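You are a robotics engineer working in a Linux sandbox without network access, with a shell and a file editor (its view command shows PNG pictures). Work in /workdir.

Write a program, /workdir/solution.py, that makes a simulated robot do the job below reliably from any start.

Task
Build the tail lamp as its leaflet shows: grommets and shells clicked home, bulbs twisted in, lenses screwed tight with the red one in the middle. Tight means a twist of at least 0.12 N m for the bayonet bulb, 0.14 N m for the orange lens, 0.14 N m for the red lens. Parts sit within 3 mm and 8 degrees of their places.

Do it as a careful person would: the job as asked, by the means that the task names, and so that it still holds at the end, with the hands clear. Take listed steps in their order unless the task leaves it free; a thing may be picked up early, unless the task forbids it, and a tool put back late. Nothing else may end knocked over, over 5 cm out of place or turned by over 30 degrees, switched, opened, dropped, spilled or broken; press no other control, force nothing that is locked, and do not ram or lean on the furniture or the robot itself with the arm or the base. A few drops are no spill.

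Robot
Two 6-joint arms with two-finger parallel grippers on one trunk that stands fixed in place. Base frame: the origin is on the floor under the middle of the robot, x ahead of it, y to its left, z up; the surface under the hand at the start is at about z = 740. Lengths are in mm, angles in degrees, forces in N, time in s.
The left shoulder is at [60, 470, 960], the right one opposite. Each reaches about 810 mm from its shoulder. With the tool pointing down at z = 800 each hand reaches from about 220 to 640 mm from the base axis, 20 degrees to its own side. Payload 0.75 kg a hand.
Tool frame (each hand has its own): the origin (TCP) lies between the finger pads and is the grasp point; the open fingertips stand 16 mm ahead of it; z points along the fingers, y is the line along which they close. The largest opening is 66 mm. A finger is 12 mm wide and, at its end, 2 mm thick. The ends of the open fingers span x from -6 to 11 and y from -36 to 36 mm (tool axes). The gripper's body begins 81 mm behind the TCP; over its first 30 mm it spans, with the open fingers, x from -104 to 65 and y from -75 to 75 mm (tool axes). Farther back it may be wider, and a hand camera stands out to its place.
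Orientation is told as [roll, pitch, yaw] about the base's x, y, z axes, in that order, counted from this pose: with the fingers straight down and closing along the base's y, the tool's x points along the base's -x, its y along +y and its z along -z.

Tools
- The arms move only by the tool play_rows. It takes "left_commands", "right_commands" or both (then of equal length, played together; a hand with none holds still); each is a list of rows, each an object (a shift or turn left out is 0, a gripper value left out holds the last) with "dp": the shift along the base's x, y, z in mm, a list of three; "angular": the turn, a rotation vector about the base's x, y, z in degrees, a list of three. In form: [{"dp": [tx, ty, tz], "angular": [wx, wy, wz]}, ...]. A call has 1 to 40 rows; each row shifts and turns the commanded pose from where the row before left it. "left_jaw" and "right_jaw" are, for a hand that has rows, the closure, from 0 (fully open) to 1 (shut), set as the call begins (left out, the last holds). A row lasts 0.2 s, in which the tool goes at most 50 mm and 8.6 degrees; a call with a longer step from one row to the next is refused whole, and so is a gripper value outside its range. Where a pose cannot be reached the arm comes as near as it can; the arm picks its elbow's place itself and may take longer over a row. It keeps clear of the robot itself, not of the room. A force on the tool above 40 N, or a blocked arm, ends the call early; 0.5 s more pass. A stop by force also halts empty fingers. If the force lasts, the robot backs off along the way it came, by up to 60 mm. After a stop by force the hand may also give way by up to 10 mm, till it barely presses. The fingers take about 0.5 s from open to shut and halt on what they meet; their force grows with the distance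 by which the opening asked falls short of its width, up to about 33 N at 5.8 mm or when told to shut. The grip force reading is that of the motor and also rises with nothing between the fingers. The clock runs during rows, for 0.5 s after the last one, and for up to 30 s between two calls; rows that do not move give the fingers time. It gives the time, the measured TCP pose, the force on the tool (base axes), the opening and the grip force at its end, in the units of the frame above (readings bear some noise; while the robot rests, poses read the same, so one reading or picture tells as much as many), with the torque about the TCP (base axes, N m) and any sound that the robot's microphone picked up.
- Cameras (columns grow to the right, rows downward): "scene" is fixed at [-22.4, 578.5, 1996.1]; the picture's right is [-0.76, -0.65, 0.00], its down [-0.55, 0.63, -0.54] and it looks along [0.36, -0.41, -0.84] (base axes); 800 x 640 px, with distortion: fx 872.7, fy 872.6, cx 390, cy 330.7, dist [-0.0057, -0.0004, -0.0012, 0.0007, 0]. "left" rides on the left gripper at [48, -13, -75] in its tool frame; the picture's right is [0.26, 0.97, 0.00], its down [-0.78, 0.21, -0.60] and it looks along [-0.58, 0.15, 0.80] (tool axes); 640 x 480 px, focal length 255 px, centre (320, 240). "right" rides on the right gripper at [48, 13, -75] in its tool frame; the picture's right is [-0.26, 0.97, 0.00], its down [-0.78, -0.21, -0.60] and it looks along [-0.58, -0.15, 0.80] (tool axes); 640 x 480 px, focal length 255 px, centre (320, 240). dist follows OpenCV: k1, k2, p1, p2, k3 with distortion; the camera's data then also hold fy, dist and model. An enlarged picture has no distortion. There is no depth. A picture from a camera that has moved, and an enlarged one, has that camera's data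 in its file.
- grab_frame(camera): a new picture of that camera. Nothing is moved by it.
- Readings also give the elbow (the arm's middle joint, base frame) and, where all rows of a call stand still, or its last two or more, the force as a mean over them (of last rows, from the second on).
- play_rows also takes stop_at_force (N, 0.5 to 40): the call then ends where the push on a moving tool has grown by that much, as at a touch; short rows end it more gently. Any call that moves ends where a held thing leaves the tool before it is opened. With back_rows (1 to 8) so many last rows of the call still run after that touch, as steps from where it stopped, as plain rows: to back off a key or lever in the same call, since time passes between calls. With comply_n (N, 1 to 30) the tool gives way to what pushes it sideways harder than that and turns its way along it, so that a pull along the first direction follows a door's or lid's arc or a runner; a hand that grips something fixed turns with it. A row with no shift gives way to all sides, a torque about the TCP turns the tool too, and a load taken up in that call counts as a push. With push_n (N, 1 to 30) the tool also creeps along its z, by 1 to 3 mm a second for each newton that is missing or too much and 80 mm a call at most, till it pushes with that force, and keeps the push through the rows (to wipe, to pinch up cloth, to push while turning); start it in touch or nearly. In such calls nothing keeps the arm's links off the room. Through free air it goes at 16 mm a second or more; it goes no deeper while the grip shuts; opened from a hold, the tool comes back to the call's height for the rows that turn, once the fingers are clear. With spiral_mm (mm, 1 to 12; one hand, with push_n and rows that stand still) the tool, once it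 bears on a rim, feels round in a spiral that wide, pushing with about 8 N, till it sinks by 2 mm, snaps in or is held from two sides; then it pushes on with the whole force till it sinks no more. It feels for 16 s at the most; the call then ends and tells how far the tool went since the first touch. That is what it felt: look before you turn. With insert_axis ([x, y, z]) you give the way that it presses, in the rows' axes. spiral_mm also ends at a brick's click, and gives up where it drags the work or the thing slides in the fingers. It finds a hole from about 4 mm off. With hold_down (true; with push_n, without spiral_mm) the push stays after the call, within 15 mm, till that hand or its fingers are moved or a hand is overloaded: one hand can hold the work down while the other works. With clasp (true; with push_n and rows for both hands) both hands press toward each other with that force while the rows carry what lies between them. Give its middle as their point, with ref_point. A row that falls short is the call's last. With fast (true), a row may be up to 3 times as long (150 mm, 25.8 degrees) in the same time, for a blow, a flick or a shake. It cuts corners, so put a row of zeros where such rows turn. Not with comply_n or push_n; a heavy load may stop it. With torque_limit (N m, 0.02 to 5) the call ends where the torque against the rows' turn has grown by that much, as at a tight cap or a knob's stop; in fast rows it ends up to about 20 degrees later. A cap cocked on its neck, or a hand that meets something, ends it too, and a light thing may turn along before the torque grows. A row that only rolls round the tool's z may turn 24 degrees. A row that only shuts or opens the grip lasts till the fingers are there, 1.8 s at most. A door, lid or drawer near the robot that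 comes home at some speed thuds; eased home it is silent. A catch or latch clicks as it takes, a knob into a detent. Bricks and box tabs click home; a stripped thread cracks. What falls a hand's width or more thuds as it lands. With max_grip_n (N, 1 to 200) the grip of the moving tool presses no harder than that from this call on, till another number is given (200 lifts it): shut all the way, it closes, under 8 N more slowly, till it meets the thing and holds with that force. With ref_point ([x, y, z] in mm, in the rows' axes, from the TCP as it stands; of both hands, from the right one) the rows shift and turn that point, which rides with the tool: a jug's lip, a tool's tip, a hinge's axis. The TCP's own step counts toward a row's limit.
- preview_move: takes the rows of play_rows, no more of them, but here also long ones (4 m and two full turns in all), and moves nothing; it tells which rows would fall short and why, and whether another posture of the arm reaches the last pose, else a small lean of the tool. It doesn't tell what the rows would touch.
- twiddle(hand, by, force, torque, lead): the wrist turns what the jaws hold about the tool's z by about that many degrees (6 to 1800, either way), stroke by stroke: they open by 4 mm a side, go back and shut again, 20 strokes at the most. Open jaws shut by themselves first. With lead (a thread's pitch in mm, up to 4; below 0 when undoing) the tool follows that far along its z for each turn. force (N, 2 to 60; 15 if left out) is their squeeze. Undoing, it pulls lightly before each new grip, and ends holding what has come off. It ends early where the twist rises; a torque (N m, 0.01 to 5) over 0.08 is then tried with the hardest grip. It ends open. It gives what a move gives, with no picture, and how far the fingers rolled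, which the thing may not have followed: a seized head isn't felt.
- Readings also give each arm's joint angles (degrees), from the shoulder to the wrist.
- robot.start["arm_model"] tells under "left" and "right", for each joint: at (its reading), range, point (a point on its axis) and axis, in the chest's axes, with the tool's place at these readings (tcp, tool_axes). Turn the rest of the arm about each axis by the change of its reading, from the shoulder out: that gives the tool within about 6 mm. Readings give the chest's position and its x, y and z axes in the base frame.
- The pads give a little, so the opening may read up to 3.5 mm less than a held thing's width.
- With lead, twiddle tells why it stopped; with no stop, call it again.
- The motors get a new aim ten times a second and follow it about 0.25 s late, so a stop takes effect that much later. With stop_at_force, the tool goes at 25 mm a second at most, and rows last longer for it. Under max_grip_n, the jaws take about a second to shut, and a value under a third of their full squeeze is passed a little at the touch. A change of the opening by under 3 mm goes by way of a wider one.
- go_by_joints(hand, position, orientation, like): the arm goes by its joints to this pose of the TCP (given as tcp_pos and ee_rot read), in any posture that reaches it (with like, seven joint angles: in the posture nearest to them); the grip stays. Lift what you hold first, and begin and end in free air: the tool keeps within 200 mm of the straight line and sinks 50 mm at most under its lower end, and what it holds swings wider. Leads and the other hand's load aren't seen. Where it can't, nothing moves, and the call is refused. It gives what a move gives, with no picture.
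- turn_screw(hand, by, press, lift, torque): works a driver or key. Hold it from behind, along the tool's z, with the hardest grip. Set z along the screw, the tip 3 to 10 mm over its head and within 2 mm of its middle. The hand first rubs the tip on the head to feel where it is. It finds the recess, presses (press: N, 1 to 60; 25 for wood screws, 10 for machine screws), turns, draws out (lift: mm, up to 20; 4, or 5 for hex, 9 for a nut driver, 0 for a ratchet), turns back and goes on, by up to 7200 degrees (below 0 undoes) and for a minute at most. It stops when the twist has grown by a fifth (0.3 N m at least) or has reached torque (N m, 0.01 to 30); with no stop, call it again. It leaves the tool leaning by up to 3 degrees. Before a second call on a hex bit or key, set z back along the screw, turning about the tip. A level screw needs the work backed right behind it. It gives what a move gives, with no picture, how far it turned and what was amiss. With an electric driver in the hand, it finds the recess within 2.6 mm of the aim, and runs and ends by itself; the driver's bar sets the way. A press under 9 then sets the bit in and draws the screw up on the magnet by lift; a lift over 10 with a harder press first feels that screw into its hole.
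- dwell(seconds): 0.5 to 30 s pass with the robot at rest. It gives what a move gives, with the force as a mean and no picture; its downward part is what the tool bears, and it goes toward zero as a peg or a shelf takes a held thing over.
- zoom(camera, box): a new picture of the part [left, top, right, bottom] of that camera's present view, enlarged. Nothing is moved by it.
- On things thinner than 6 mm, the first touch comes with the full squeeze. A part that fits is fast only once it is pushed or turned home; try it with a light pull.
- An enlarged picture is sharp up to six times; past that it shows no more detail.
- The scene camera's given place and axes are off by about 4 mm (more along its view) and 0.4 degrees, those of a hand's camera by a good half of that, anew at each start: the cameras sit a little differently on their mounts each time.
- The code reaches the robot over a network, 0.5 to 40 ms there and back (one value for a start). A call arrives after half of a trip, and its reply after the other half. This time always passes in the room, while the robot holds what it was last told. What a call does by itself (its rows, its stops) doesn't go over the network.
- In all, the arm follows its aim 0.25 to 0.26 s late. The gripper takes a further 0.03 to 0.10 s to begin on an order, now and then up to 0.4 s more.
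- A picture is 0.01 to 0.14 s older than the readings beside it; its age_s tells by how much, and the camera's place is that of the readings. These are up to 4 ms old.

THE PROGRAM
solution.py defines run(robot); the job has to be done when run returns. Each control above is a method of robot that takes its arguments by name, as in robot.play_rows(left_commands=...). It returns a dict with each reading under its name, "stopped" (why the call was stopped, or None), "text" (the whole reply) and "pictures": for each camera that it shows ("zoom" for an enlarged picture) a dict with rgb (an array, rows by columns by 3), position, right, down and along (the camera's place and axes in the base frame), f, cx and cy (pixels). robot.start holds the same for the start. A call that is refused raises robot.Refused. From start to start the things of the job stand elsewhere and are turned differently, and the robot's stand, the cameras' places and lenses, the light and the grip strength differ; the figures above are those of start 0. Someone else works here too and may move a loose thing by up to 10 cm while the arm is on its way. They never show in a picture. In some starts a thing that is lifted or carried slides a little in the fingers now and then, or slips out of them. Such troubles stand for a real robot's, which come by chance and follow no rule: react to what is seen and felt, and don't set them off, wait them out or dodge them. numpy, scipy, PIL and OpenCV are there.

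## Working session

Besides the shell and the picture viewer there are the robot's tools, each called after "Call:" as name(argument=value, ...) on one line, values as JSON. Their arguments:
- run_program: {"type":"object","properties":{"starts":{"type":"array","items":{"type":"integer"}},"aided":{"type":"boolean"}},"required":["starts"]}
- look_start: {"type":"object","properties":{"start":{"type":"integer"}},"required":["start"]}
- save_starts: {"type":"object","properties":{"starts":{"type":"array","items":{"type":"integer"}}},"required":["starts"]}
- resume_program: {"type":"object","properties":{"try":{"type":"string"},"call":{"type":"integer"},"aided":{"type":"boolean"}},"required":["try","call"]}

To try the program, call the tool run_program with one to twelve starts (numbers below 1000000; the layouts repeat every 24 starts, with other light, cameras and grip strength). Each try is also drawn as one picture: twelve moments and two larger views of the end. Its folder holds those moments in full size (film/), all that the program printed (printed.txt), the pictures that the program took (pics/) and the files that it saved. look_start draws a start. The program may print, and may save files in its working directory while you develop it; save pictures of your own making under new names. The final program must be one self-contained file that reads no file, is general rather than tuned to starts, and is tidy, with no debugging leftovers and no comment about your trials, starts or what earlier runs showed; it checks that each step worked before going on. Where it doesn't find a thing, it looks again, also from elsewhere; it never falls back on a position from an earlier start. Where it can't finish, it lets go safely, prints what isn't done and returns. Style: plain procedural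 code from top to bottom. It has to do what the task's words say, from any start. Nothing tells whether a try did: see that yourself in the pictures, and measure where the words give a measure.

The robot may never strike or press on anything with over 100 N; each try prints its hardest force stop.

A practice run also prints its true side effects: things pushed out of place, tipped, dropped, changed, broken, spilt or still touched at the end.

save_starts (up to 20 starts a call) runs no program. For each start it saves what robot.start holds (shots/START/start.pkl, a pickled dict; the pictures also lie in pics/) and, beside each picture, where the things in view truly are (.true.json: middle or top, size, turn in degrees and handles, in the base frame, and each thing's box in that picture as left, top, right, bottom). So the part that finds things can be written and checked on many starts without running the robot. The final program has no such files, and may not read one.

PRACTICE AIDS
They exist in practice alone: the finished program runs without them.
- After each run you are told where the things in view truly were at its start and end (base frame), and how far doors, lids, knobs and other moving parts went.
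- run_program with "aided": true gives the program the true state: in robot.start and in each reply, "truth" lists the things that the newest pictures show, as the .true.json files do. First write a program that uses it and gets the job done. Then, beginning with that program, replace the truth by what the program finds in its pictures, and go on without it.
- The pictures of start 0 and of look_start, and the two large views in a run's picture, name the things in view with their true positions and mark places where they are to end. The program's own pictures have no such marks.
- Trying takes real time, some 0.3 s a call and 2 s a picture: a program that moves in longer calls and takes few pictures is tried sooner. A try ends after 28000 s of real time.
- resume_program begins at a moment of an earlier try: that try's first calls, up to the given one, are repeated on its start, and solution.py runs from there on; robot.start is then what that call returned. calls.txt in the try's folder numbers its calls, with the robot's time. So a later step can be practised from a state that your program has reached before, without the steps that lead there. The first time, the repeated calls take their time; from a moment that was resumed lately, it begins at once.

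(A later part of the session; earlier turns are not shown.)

```bash
cd /workdir; ls -R runs/003_start4 | head -60; head -c 5000 runs/003_start4/printed.txt; cat runs/003_start4/calls.txt
```

```text
runs/003_start4:
calls.txt
film
film.png
l1.png
l2.png
l3.png
l4.png
p1.png
p2.png
pics
printed.txt
r1.png
s1.png
solution.py
t1.png
t2.png

runs/003_start4/film:
00_0s.png
01_0s.png
02_0s.png
03_0s.png
04_0s.png
05_0s.png
06_1s.png
07_1s.png
08_1s.png
09_1s.png
10_1s.png
11_1s.png

runs/003_start4/pics:
000_left.json
000_left.png
000_right.json
000_right.png
000_scene.json
000_scene.png
001_zoom.json
001_zoom.png
002_zoom.json
002_zoom.png
003_zoom.json
003_zoom.png
004_zoom.json
004_zoom.png
005_zoom.json
005_zoom.png
006_zoom.json
006_zoom.png
007_zoom.json
007_zoom.png
008_zoom.json
008_zoom.png
009_zoom.json
009_zoom.png
010_zoom.json
010_zoom.png
[{'name': 'coil spring', 'centre': [454.0, 343.0, 755.0], 'size': [18.0, 18.0, 14.0], 'yaw': -98.0, 'tilt': 0, 'foot_top_z': [748.0, 762.0]}, {'name': 'brown rivet disc', 'centre': [511.0, 334.0, 759.0], 'size': [26.0, 26.0, 6.0], 'yaw': -98.0, 'tilt': 0, 'foot_top_z': [756.0, 762.0]}, {'name': 'chrome reflector', 'centre': [604.0, -199.0, 747.0], 'size': [43.0, 43.0, 14.0], 'yaw': -108.0, 'tilt': 0, 'foot_top_z': [740.0, 754.0]}, {'name': 'coil spring', 'centre': [446.0, 283.0, 755.0], 'size': [18.0, 18.0, 14.0], 'yaw': -28.0, 'tilt': 0, 'foot_top_z': [748.0, 762.0]}, {'name': 'brown rivet disc', 'centre': [503.0, 275.0, 759.0], 'size': [26.0, 26.0, 6.0], 'yaw': -73.0, 'tilt': 0, 'foot_top_z': [756.0, 762.0]}, {'name': 'chrome reflector', 'centre': [518.0, -198.0, 747.0], 'size': [43.0, 43.0, 14.0], 'yaw': -81.0, 'tilt': 0, 'foot_top_z': [740.0, 754.0]}, {'name': 'coil spring', 'centre': [437.0, 224.0, 755.0], 'size': [18.0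, 18.0, 14.0], 'yaw': 42.0, 'tilt': 0, 'foot_top_z': [748.0, 762.0]}, {'name': 'brown rivet disc', 'centre': [495.0, 216.0, 759.0], 'size': [26.0, 26.0, 6.0], 'yaw': -48.0, 'tilt': 0, 'foot_top_z': [756.0, 762.0]}, {'name': 'chrome reflector', 'centre': [548.0, -381.0, 747.0], 'size': [43.0, 43.0, 14.0], 'yaw': -77.0, 'tilt': 0, 'foot_top_z': [740.0, 754.0]}, {'name': 'holder shell', 'centre': [569.0, 326.0, 767.0], 'size': [31.0, 31.0, 39.0], 'yaw': -98.0, 'tilt': 0, 'foot_top_z': [748.0, 787.0]}, {'name': 'bayonet bulb', 'centre': [427.0, -163.0, 762.0], 'size': [19.0, 19.0, 37.0], 'yaw': -90.0, 'tilt': 0, 'foot_top_z': [744.0, 781.0]}, {'name': 'orange lens', 'centre': [719.0, -231.0, 774.0], 'size': [57.0, 57.0, 68.0], 'yaw': -68.0, 'tilt': 0, 'foot_top_z': [740.0, 808.0]}, {'name': 'holder shell', 'centre': [560.0, 267.0, 767.0], 'size': [31.0, 31.0, 39.0], 'yaw': -98.0, 'tilt': 0, 'foot_top_z': [748.0, 787.0]}, {'name': 'bayonet bulb', 'centre': [427.0, -208.0, 762.0], 'size': [19.0, 19.0, 37.0], 'yaw': -90.0, 'tilt': 0, 'foot_top_z': [744.0, 781.0]}, {'name': 'red lens', 'centre': [651.0, -103.0, 774.0], 'size': [57.0, 57.0, 68.0], 'yaw': -120.0, 'tilt': 0, 'foot_top_z': [740.0, 808.0]}, {'name': 'holder shell', 'centre': [552.0, 207.0, 767.0], 'size': [31.0, 31.0, 39.0], 'yaw': -98.0, 'tilt': 0, 'foot_top_z': [748.0, 787.0]}]
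['Refused', 'start']
l1 {'position': array([ 116.6,  691.6, 1369.7]), 'right': array([-0.7976, -0.6032,  0.    ]), 'down': array([-0.3786,  0.5006, -0.7785]), 'along': array([ 0.4696, -0.6209, -0.6277]), 'f': 3478.7, 'cx': 1557.7, 'cy': 1000.4, 'age_s': 0.02, 'rgb': (640, 800, 3)} 3.99 times; it has an f, cx and cy of its own
l2 {'position': array([ 116.6,  691.6, 1369.7]), 'right': array([-0.7976, -0.6032,  0.    ]), 'down': array([-0.3786,  0.5006, -0.7785]), 'along': array([ 0.4696, -0.6209, -0.6277]), 'f': 3484.5, 'cx': 1039.6, 'cy': 1241.1, 'age_s': 0.023, 'rgb': (640, 800, 3)} 3.99 times; it has an f, cx and cy of its own
l3 {'position': array([ 116.6,  691.6, 1369.7]), 'right': array([-0.7976, -0.6032,  0.    ]), 'down': array([-0.3786,  0.5006, -0.7785]), 'along': array([ 0.4696, -0.6209, -0.6277]), 'f': 3475.8, 'cx': 1557.1, 'cy': 361.7, 'age_s': 0.037, 'rgb': (640, 800, 3)} 3.98 times; it has an f, cx and cy of its own
l4 {'position': array([ 116.6,  691.6, 1369.7]), 'right': array([-0.7976, -0.6032,  0.    ]), 'down': array([-0.3786,  0.5006, -0.7785]), 'along': array([ 0.4696, -0.6209, -0.6277]), 'f': 3487.4, 'cx': 879.9, 'cy': 682.2, 'age_s': 0.04, 'rgb': (640, 800, 3)} 4.00 times; it has an f, cx and cy of its own
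p1 {'position': array([ 116.6,  691.6, 1369.7]), 'right': array([-0.7976, -0.6032,  0.    ]), 'down': array([-0.3786,  0.5006, -0.7785]), 'along': array([ 0.4696, -0.6209, -0.6277]), 'f': 4361.0, 'cx': 200.1, 'cy': 253.3, 'age_s': 0.044, 'rgb': (640, 800, 3)} 5.00 times; it has an f, cx and cy of its own
p2 {'position': array([ 116.6,  691.6, 1369.7]), 'right': array([-0.7976, -0.6032,  0.    ]), 'down': array([-0.3786,  0.5006, -0.7785]), 'along': array([ 0.4696, -0.6209, -0.6277]), 'f': 4363.4, 'cx': -299.9, 'cy': 503.1, 'age_s': 0.047, 'rgb': (640, 800, 3)} 5.00 times; it has an f, cx and cy of its own
t1 {'position': array([ 116.6,  691.6, 1369.7]), 'right': array([-0.7976, -0.6032,  0.    ]), 'down': array([-0.3786,  0.5006, -0.7785]), 'along': array([ 0.4696, -0.6209, -0.6277]), 'f': 3483.4, 'cx': 759.7, 'cy': -77.3, 'age_s': 0.051, 'rgb': (640, 800, 3)} 3.99 times; it has an f, cx and cy of its own
t2 {'position': array([ 116.6,  691.6, 1369.7]), 'right': array([-0.7976, -0.6032,  0.    ]), 'down': array([-0.3786,  0.5006, -0.7785]), 'along': array([ 0.4696, -0.6209, -0.6277]), 'f': 3479.8, 'cx': 560.0, 'cy': -396.4, 'age_s': 0.031, 'rgb': (640, 800, 3)} 3.99 times; it has an f, cx and cy of its own
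s1 {'position': array([ 116.6,  691.6, 1369.7]), 'right': array([-0.7976, -0.6032,  0.    ]), 'down': array([-0.3786,  0.5006, -0.7785]), 'along': array([ 0.4696, -0.6209, -0.6277]), 'f': 4361.0, 'cx': -849.3, 'cy': 752.6, 'age_s': 1 0.1 s zoom
2 0.1 s zoom
3 0.2 s zoom
4 0.3 s zoom
5 0.4 s zoom
6 0.4 s zoom
7 0.5 s zoom
8 0.6 s zoom
9 0.6 s zoom
10 0.7 s zoom
```

```bash
cd /workdir; cat > tmp/tile.py <<'E'
import sys, cv2, numpy as np
out=sys.argv[1]; n=int(sys.argv[2]); w=int(sys.argv[3]); fs=sys.argv[4:]
ims=[]
for f in fs:
    im=cv2.imread(f); h=int(w*0.78)
    s=min(w/im.shape[1],h/im.shape[0])
    im=cv2.resize(im,None,fx=s,fy=s,interpolation=cv2.INTER_AREA)
    c=np.zeros((h,w,3),np.uint8); c[:im.shape[0],:im.shape[1]]=im[:h,:w]
    cv2.putText(c,f.split('/')[-1][:-4],(5,18),0,0.55,(0,255,255),1)
    ims.append(c)
while len(ims)%n: ims.append(np.zeros_like(ims[0]))
cv2.imwrite(out,np.vstack([np.hstack(ims[i:i+n]) for i in range(0,len(ims),n)]))
E
R=runs/003_start4; python3 tmp/tile.py tmp/a.png 2 800 $R/l?.png;  python3 tmp/tile.py tmp/b.png 3 660 $R/p?.png $R/t?.png $R/s1.png $R/r1.png
```

```text
(no output)
```

View /workdir/tmp/a.png

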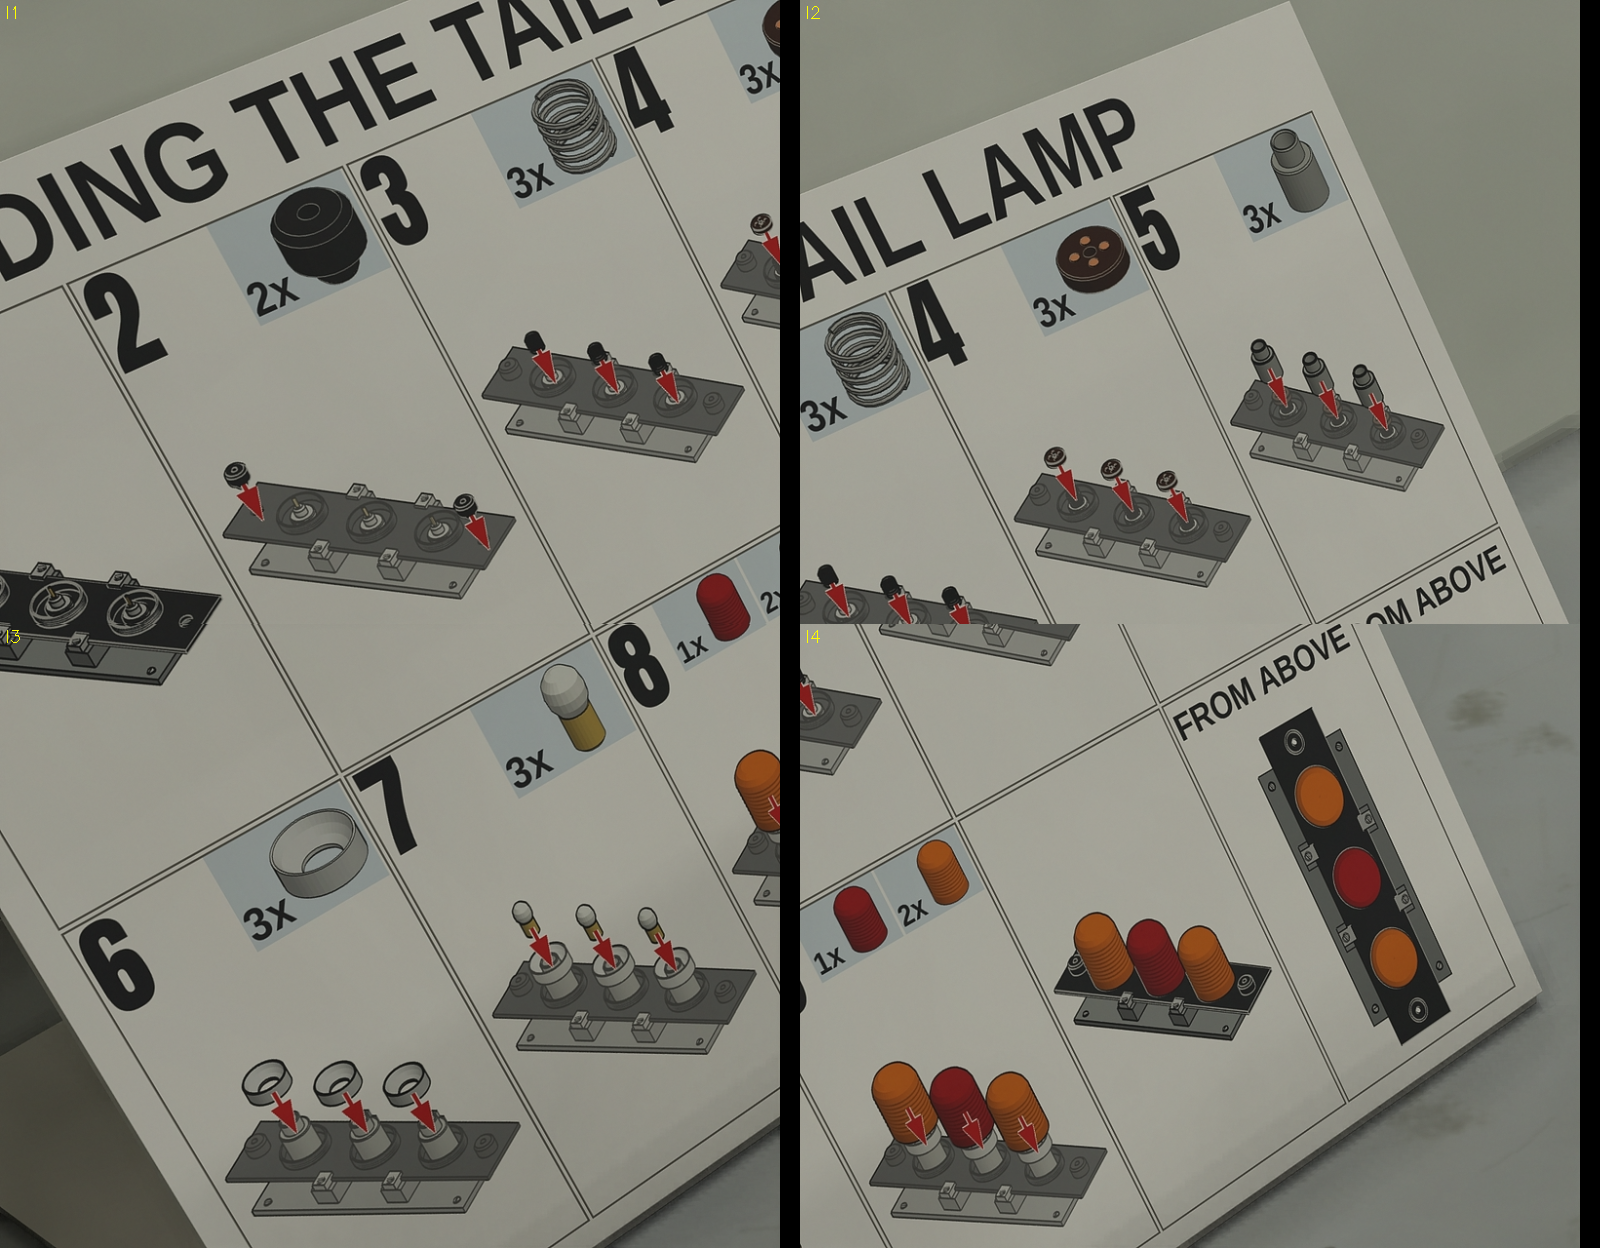

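View /workdir/tmp/b.png

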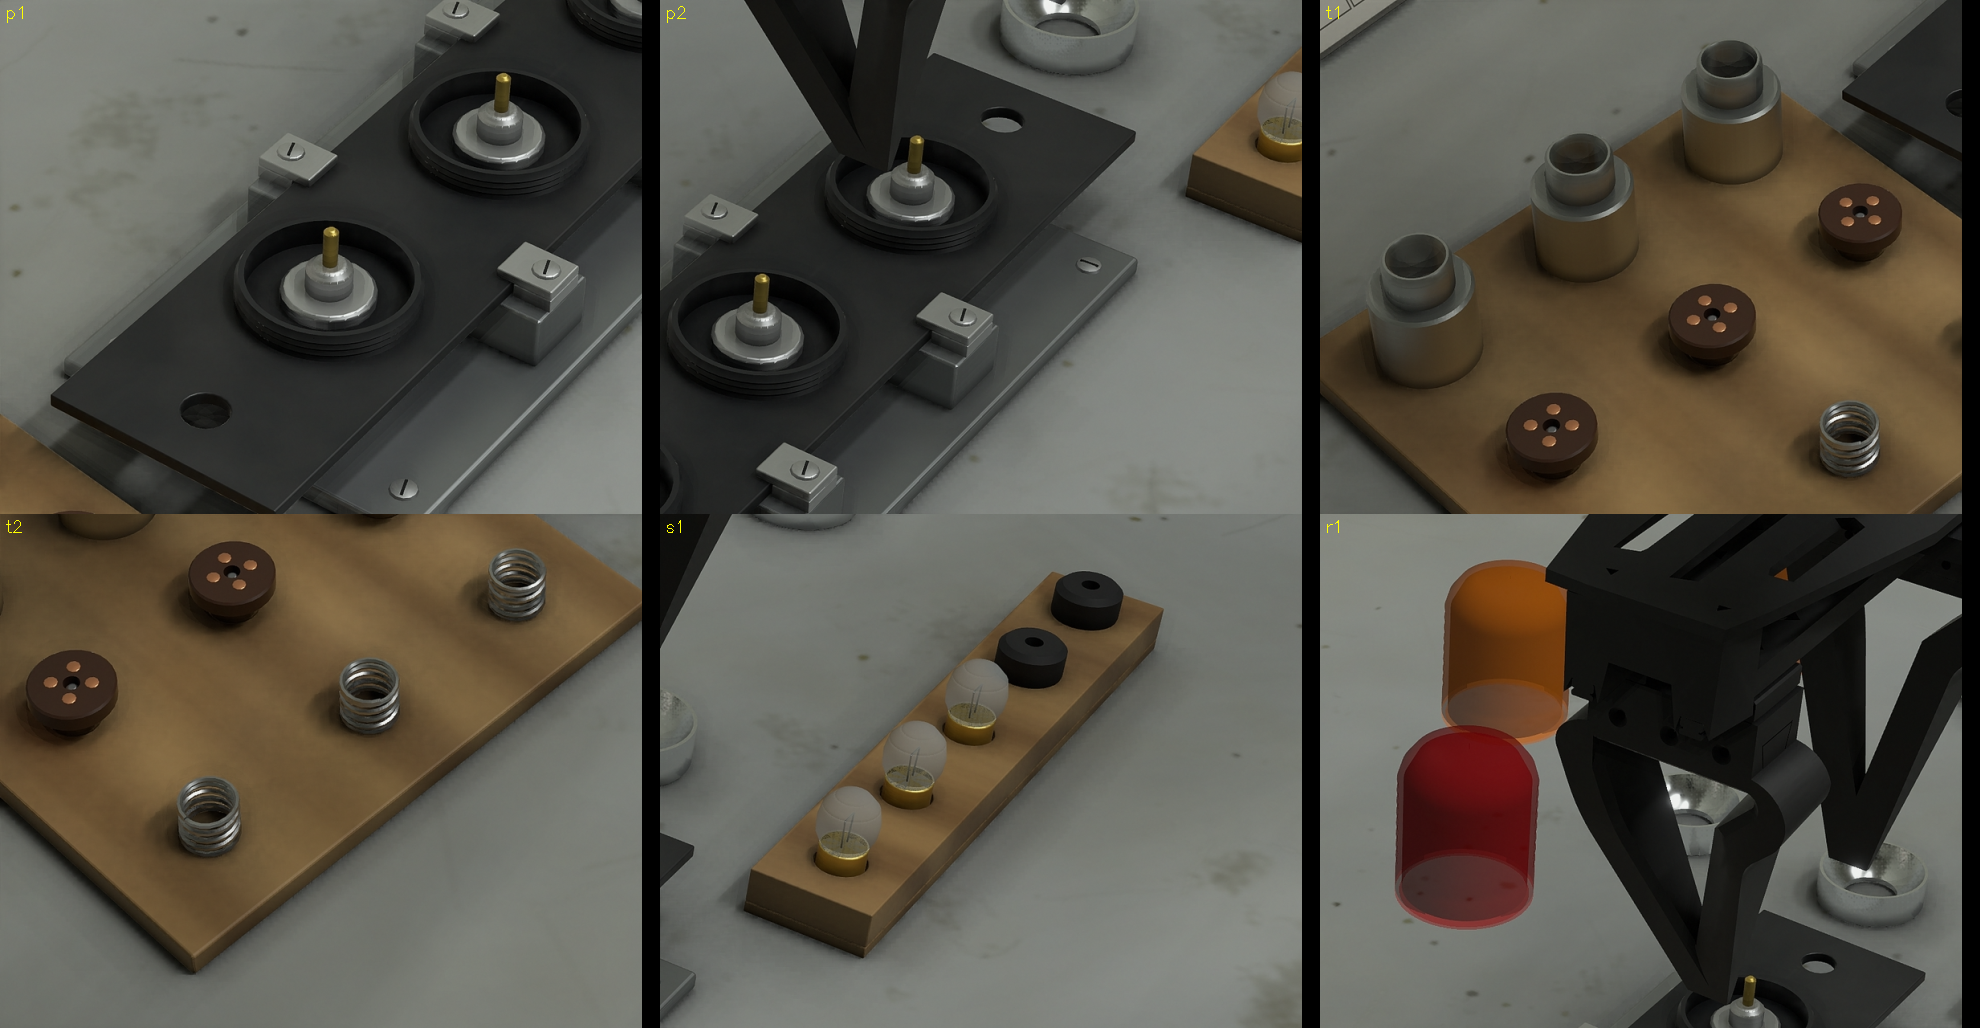

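Call:
look_start(start=14)

```text
time: 0.0
left_tcp_pos: [389.4, 244.3, 1013.3]
left_ee_rot: [0.4, 0.7, -0.1]
left_contact_force: [0.2, -0.1, 0.1]
left_moment: [-0.04, 0.02, -0.01]
left_finger_gap: 66.1
left_grasp_force: 0.1
left_joint angles: [34.4, 8.7, 0.0, 87.9, 0.1, 84.2, 34.2]
left_elbow: [144.5, 411.0, 1248.9]
right_tcp_pos: [344.5, -71.6, 967.3]
right_ee_rot: [-0.8, 0.5, 0.2]
right_contact_force: [0.2, 0.1, 0.4]
right_moment: [0.01, 0.02, 0.0]
right_finger_gap: 66.1
right_grasp_force: 0.1
right_joint angles: [54.5, 28.2, 0.0, 67.3, 0.0, 85.4, 54.2]
right_elbow: [175.0, -310.2, 1196.9]
chest position: [-0.0, 0.2, 960.0]
chest axes: [[1.0, -0.0002, 0.0], [0.0002, 1.0, 0.0], [0.0, 0.0, 1.0]]
pictures: runs/004_start14/pics/000_scene.png, runs/004_start14/pics/000_right.png, runs/004_start14/pics/000_left.png
```

View /workdir/tmp/m2.png

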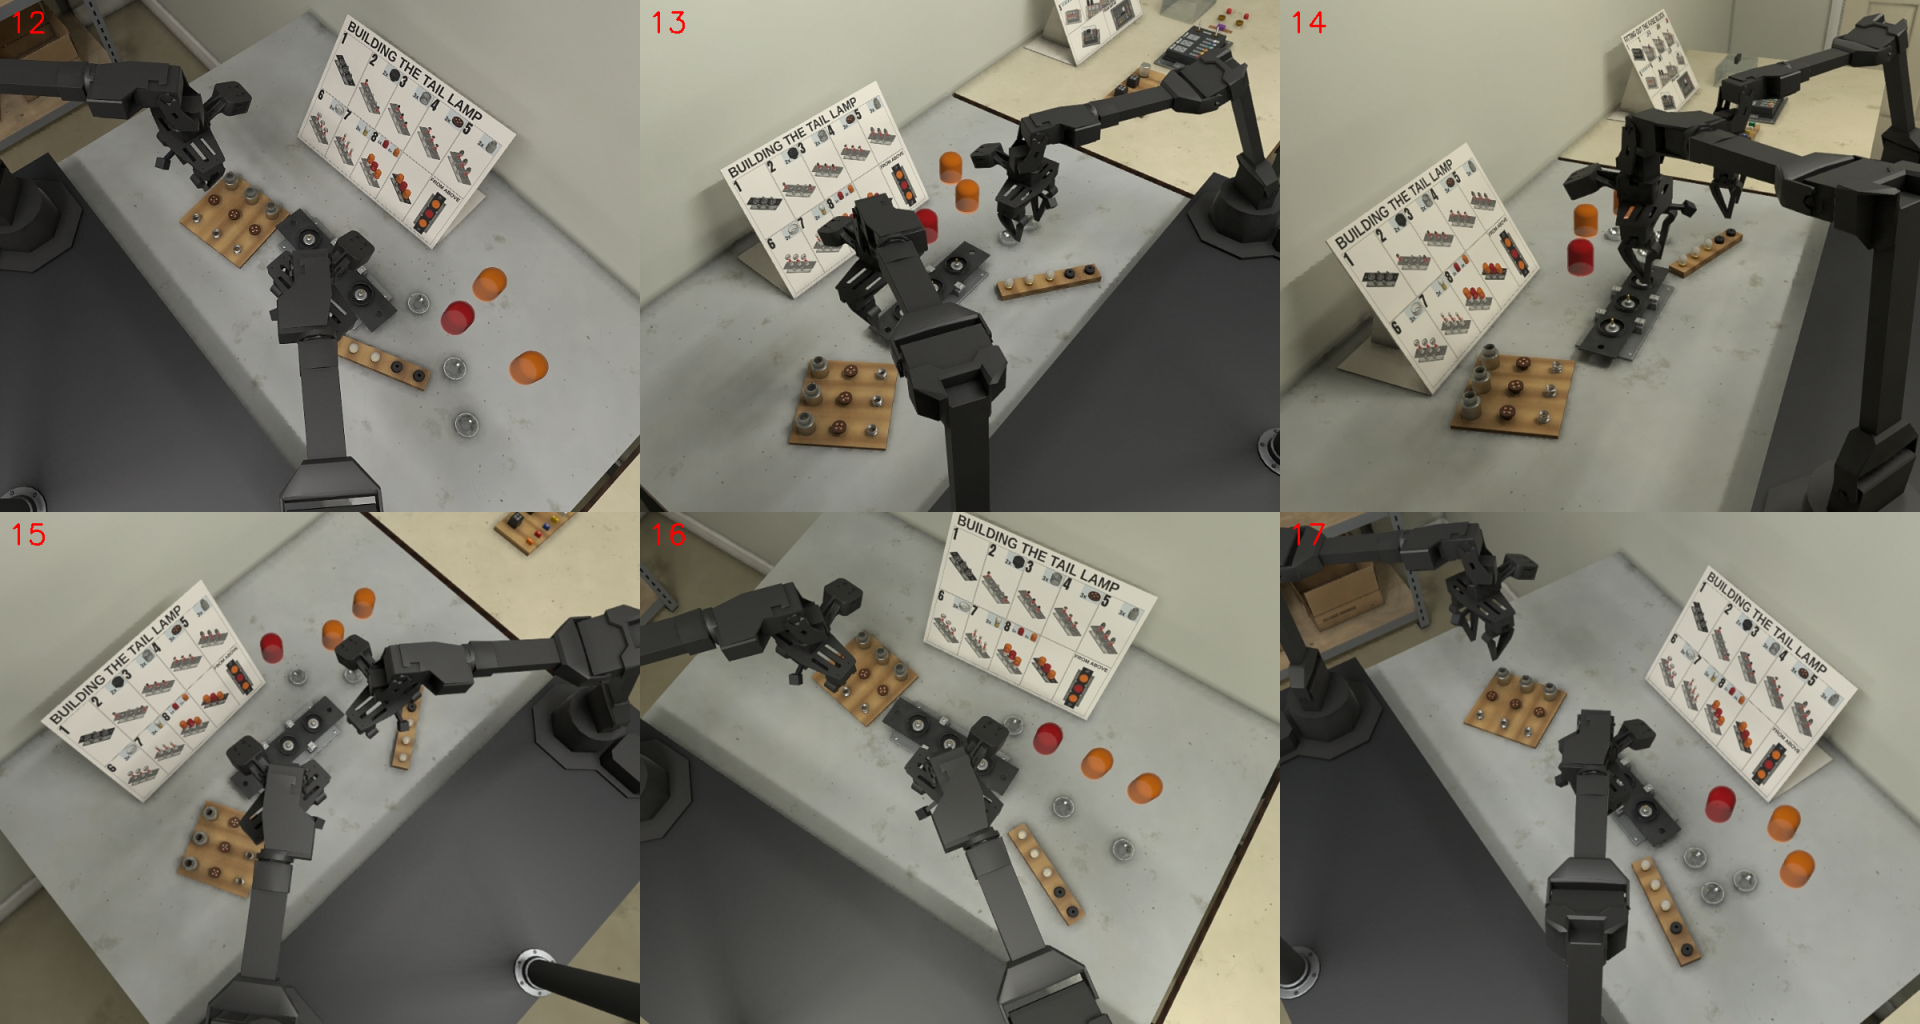

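```bash
cd /workdir; python3 -c "
import pickle, numpy as np
for s in range(24):
    d=pickle.load(open(f'shots/{s}/start.pkl','rb'))
    m=d['arm_model']
    o=[]
    for h in ['left','right']:
        P=np.array(m[h]['point']);
        o.append((P[1].tolist(),round(np.linalg.norm(P[3]-P[1]),1),round(np.linalg.norm(P[5]-P[3]),1),round(np.linalg.norm(np.array(m[h]['tcp'])-P[5]),1)))
    print(s,[str(x) for x in o[0]],[str(x) for x in o[1]], d['pictures']['left']['f'],d['pictures']['right']['f'],d['pictures']['right']['cx'],d['pictures']['scene']['f'], list(d['pictures']['left'].keys())==list(d['pictures']['right'].keys()), d['pictures']['left'].get('dist'))
"
```

```text
0 ['[60.0, 470.0, 0.0]', '305.8', '300.0', '199.7'] ['[60.0, -470.0, 0.0]', '305.9', '299.9', '199.7'] 254.6 254.6 320.0 872.7 True None
1 ['[60.0, 470.0, 0.0]', '305.9', '300.0', '199.7'] ['[60.0, -470.0, 0.0]', '305.9', '300.0', '199.7'] 254.6 254.6 320.0 756.8 True None
2 ['[60.0, 470.0, 0.0]', '305.8', '300.0', '199.7'] ['[60.0, -470.0, 0.0]', '305.8', '300.1', '199.7'] 254.6 254.6 320.0 649.0 True None
3 ['[60.0, 470.0, 0.0]', '305.9', '299.9', '199.7'] ['[60.0, -470.0, 0.0]', '305.8', '300.0', '199.7'] 254.6 254.6 320.0 592.4 True None
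4 ['[60.0, 470.0, 0.0]', '305.9', '299.9', '199.7'] ['[60.0, -470.0, 0.0]', '305.9', '299.9', '199.7'] 254.6 254.6 320.0 872.7 True None
5 ['[60.0, 470.0, 0.0]', '305.8', '300.0', '199.7'] ['[60.0, -470.0, 0.0]', '305.8', '300.0', '199.7'] 254.6 254.6 320.0 669.8 True None
6 ['[60.0, 470.0, 0.0]', '305.8', '300.0', '199.7'] ['[60.0, -470.0, 0.0]', '305.9', '300.0', '199.7'] 254.6 254.6 320.0 642.2 True None
7 ['[60.0, 470.0, 0.0]', '305.9', '300.0', '199.8'] ['[60.0, -470.0, 0.0]', '305.9', '300.0', '199.7'] 254.6 254.6 320.0 872.7 True None
8 ['[60.0, 470.0, 0.0]', '305.9', '300.1', '199.7'] ['[60.0, -470.0, 0.0]', '305.8', '299.9', '199.7'] 254.6 254.6 320.0 590.6 True None
9 ['[60.0, 470.0, 0.0]', '305.9', '299.9', '199.7'] ['[60.0, -470.0, 0.0]', '305.8', '300.0', '199.8'] 254.6 254.6 320.0 672.3 True None
10 ['[60.0, 470.0, 0.0]', '305.9', '300.0', '199.7'] ['[60.0, -470.0, 0.0]', '305.8', '300.0', '199.7'] 254.6 254.6 320.0 618.5 True None
11 ['[60.0, 470.0, 0.0]', '305.8', '300.0', '199.8'] ['[60.0, -470.0, 0.0]', '305.9', '300.0', '199.7'] 254.6 254.6 320.0 746.2 True None
12 ['[60.0, 470.0, 0.0]', '305.8', '300.0', '199.7'] ['[60.0, -470.0, 0.0]', '305.8', '300.1', '199.7'] 254.6 254.6 320.0 661.8 True None
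13 ['[60.0, 470.0, 0.0]', '305.9', '299.9', '199.8'] ['[60.0, -470.0, 0.0]', '305.9', '299.9', '199.7'] 254.6 254.6 320.0 872.7 True None
14 ['[60.0, 470.0, 0.0]', '305.8', '300.0', '199.8'] ['[60.0, -470.0, 0.0]', '305.8', '300.0', '199.7'] 254.6 254.6 320.0 872.7 True None
15 ['[60.0, 470.0, 0.0]', '305.8', '300.0', '199.7'] ['[60.0, -470.0, 0.0]', '305.9', '300.0', '199.7'] 254.6 254.6 320.0 582.0 True None
16 ['[60.0, 470.0, 0.0]', '305.9', '300.0', '199.7'] ['[60.0, -470.0, 0.0]', '305.9', '300.0', '199.7'] 254.6 254.6 320.0 619.1 True None
17 ['[60.0, 470.0, 0.0]', '305.9', '300.1', '199.7'] ['[60.0, -470.0, 0.0]', '305.8', '300.0', '199.8'] 254.6 254.6 320.0 872.7 True None
18 ['[60.0, 470.0, 0.0]', '305.9', '300.0', '199.7'] ['[60.0, -470.0, 0.0]', '305.8', '300.0', '199.7'] 254.6 254.6 320.0 872.7 True None
19 ['[60.0, 470.0, 0.0]', '305.8', '300.0', '199.7'] ['[60.0, -470.0, 0.0]', '305.8', '300.1', '199.7'] 254.6 254.6 320.0 698.6 True None
20 ['[60.0, 470.0, 0.0]', '305.9', '300.0', '199.8'] ['[60.0, -470.0, 0.0]', '305.9', '300.0', '199.7'] 254.6 254.6 320.0 872.3 True None
21 ['[60.0, 470.0, 0.0]', '305.8', '300.0', '199.8'] ['[60.0, -470.0, 0.0]', '305.8', '299.9', '199.7'] 254.6 254.6 320.0 803.9 True None
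22 ['[60.0, 470.0, 0.0]', '305.9', '300.0', '199.7'] ['[60.0, -470.0, 0.0]', '305.8', '300.0', '199.7'] 254.6 254.6 320.0 872.7 True None
23 ['[60.0, 470.0, 0.0]', '305.9', '300.0', '199.7'] ['[60.0, -470.0, 0.0]', '305.8', '300.0', '199.7'] 254.6 254.6 320.0 554.5 True None
```

```bash
cd /workdir; cat > tmp/top.py <<'E'
import pickle, numpy as np, cv2
def warp(p,z,x0=250,x1=900,y0=-500,y1=520,s=0.62):
    X,Y=np.meshgrid(np.arange(x1,x0,-1/s),np.arange(y1,y0,-1/s),indexing='ij')
    P=np.stack([X,Y,np.full_like(X,z)],-1)-p['position']
    d=P@p['along']; u=P@p['right']/d*p['f']+p['cx']; v=P@p['down']/d*p['f']+p['cy']
    return cv2.remap(p['rgb'][:,:,::-1].copy(),u.astype('f4'),v.astype('f4'),cv2.INTER_LINEAR)
for g in range(2):
    ims=[]
    for st in range(g*12,g*12+12):
        d=pickle.load(open(f'shots/{st}/start.pkl','rb'))
        im=warp(d['pictures']['scene'],755); s=0.62
        im=np.clip(im*1.3,0,255).astype('u1')
        for sy in (470,-470):
            for r,c in ((600,(0,255,0)),(700,(0,255,255))):
                cv2.circle(im,(int((520-sy)*s),int((900-60)*s)),int(r*s),c,1)
        for x in range(300,900,100): cv2.putText(im,str(x),(0,int((900-x)*s)),0,0.4,(255,0,0),1)
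        cv2.line(im,(int(520*s),0),(int(520*s),999),(255,0,0),1)
        cv2.putText(im,str(st),(40,30),0,1,(0,0,255),2)
        ims.append(im)
    cv2.imwrite(f'tmp/top{g}.png',np.vstack([np.hstack(ims[i:i+3]) for i in range(0,12,3)]))
E
python3 tmp/top.py
```

```text
(no output)
```

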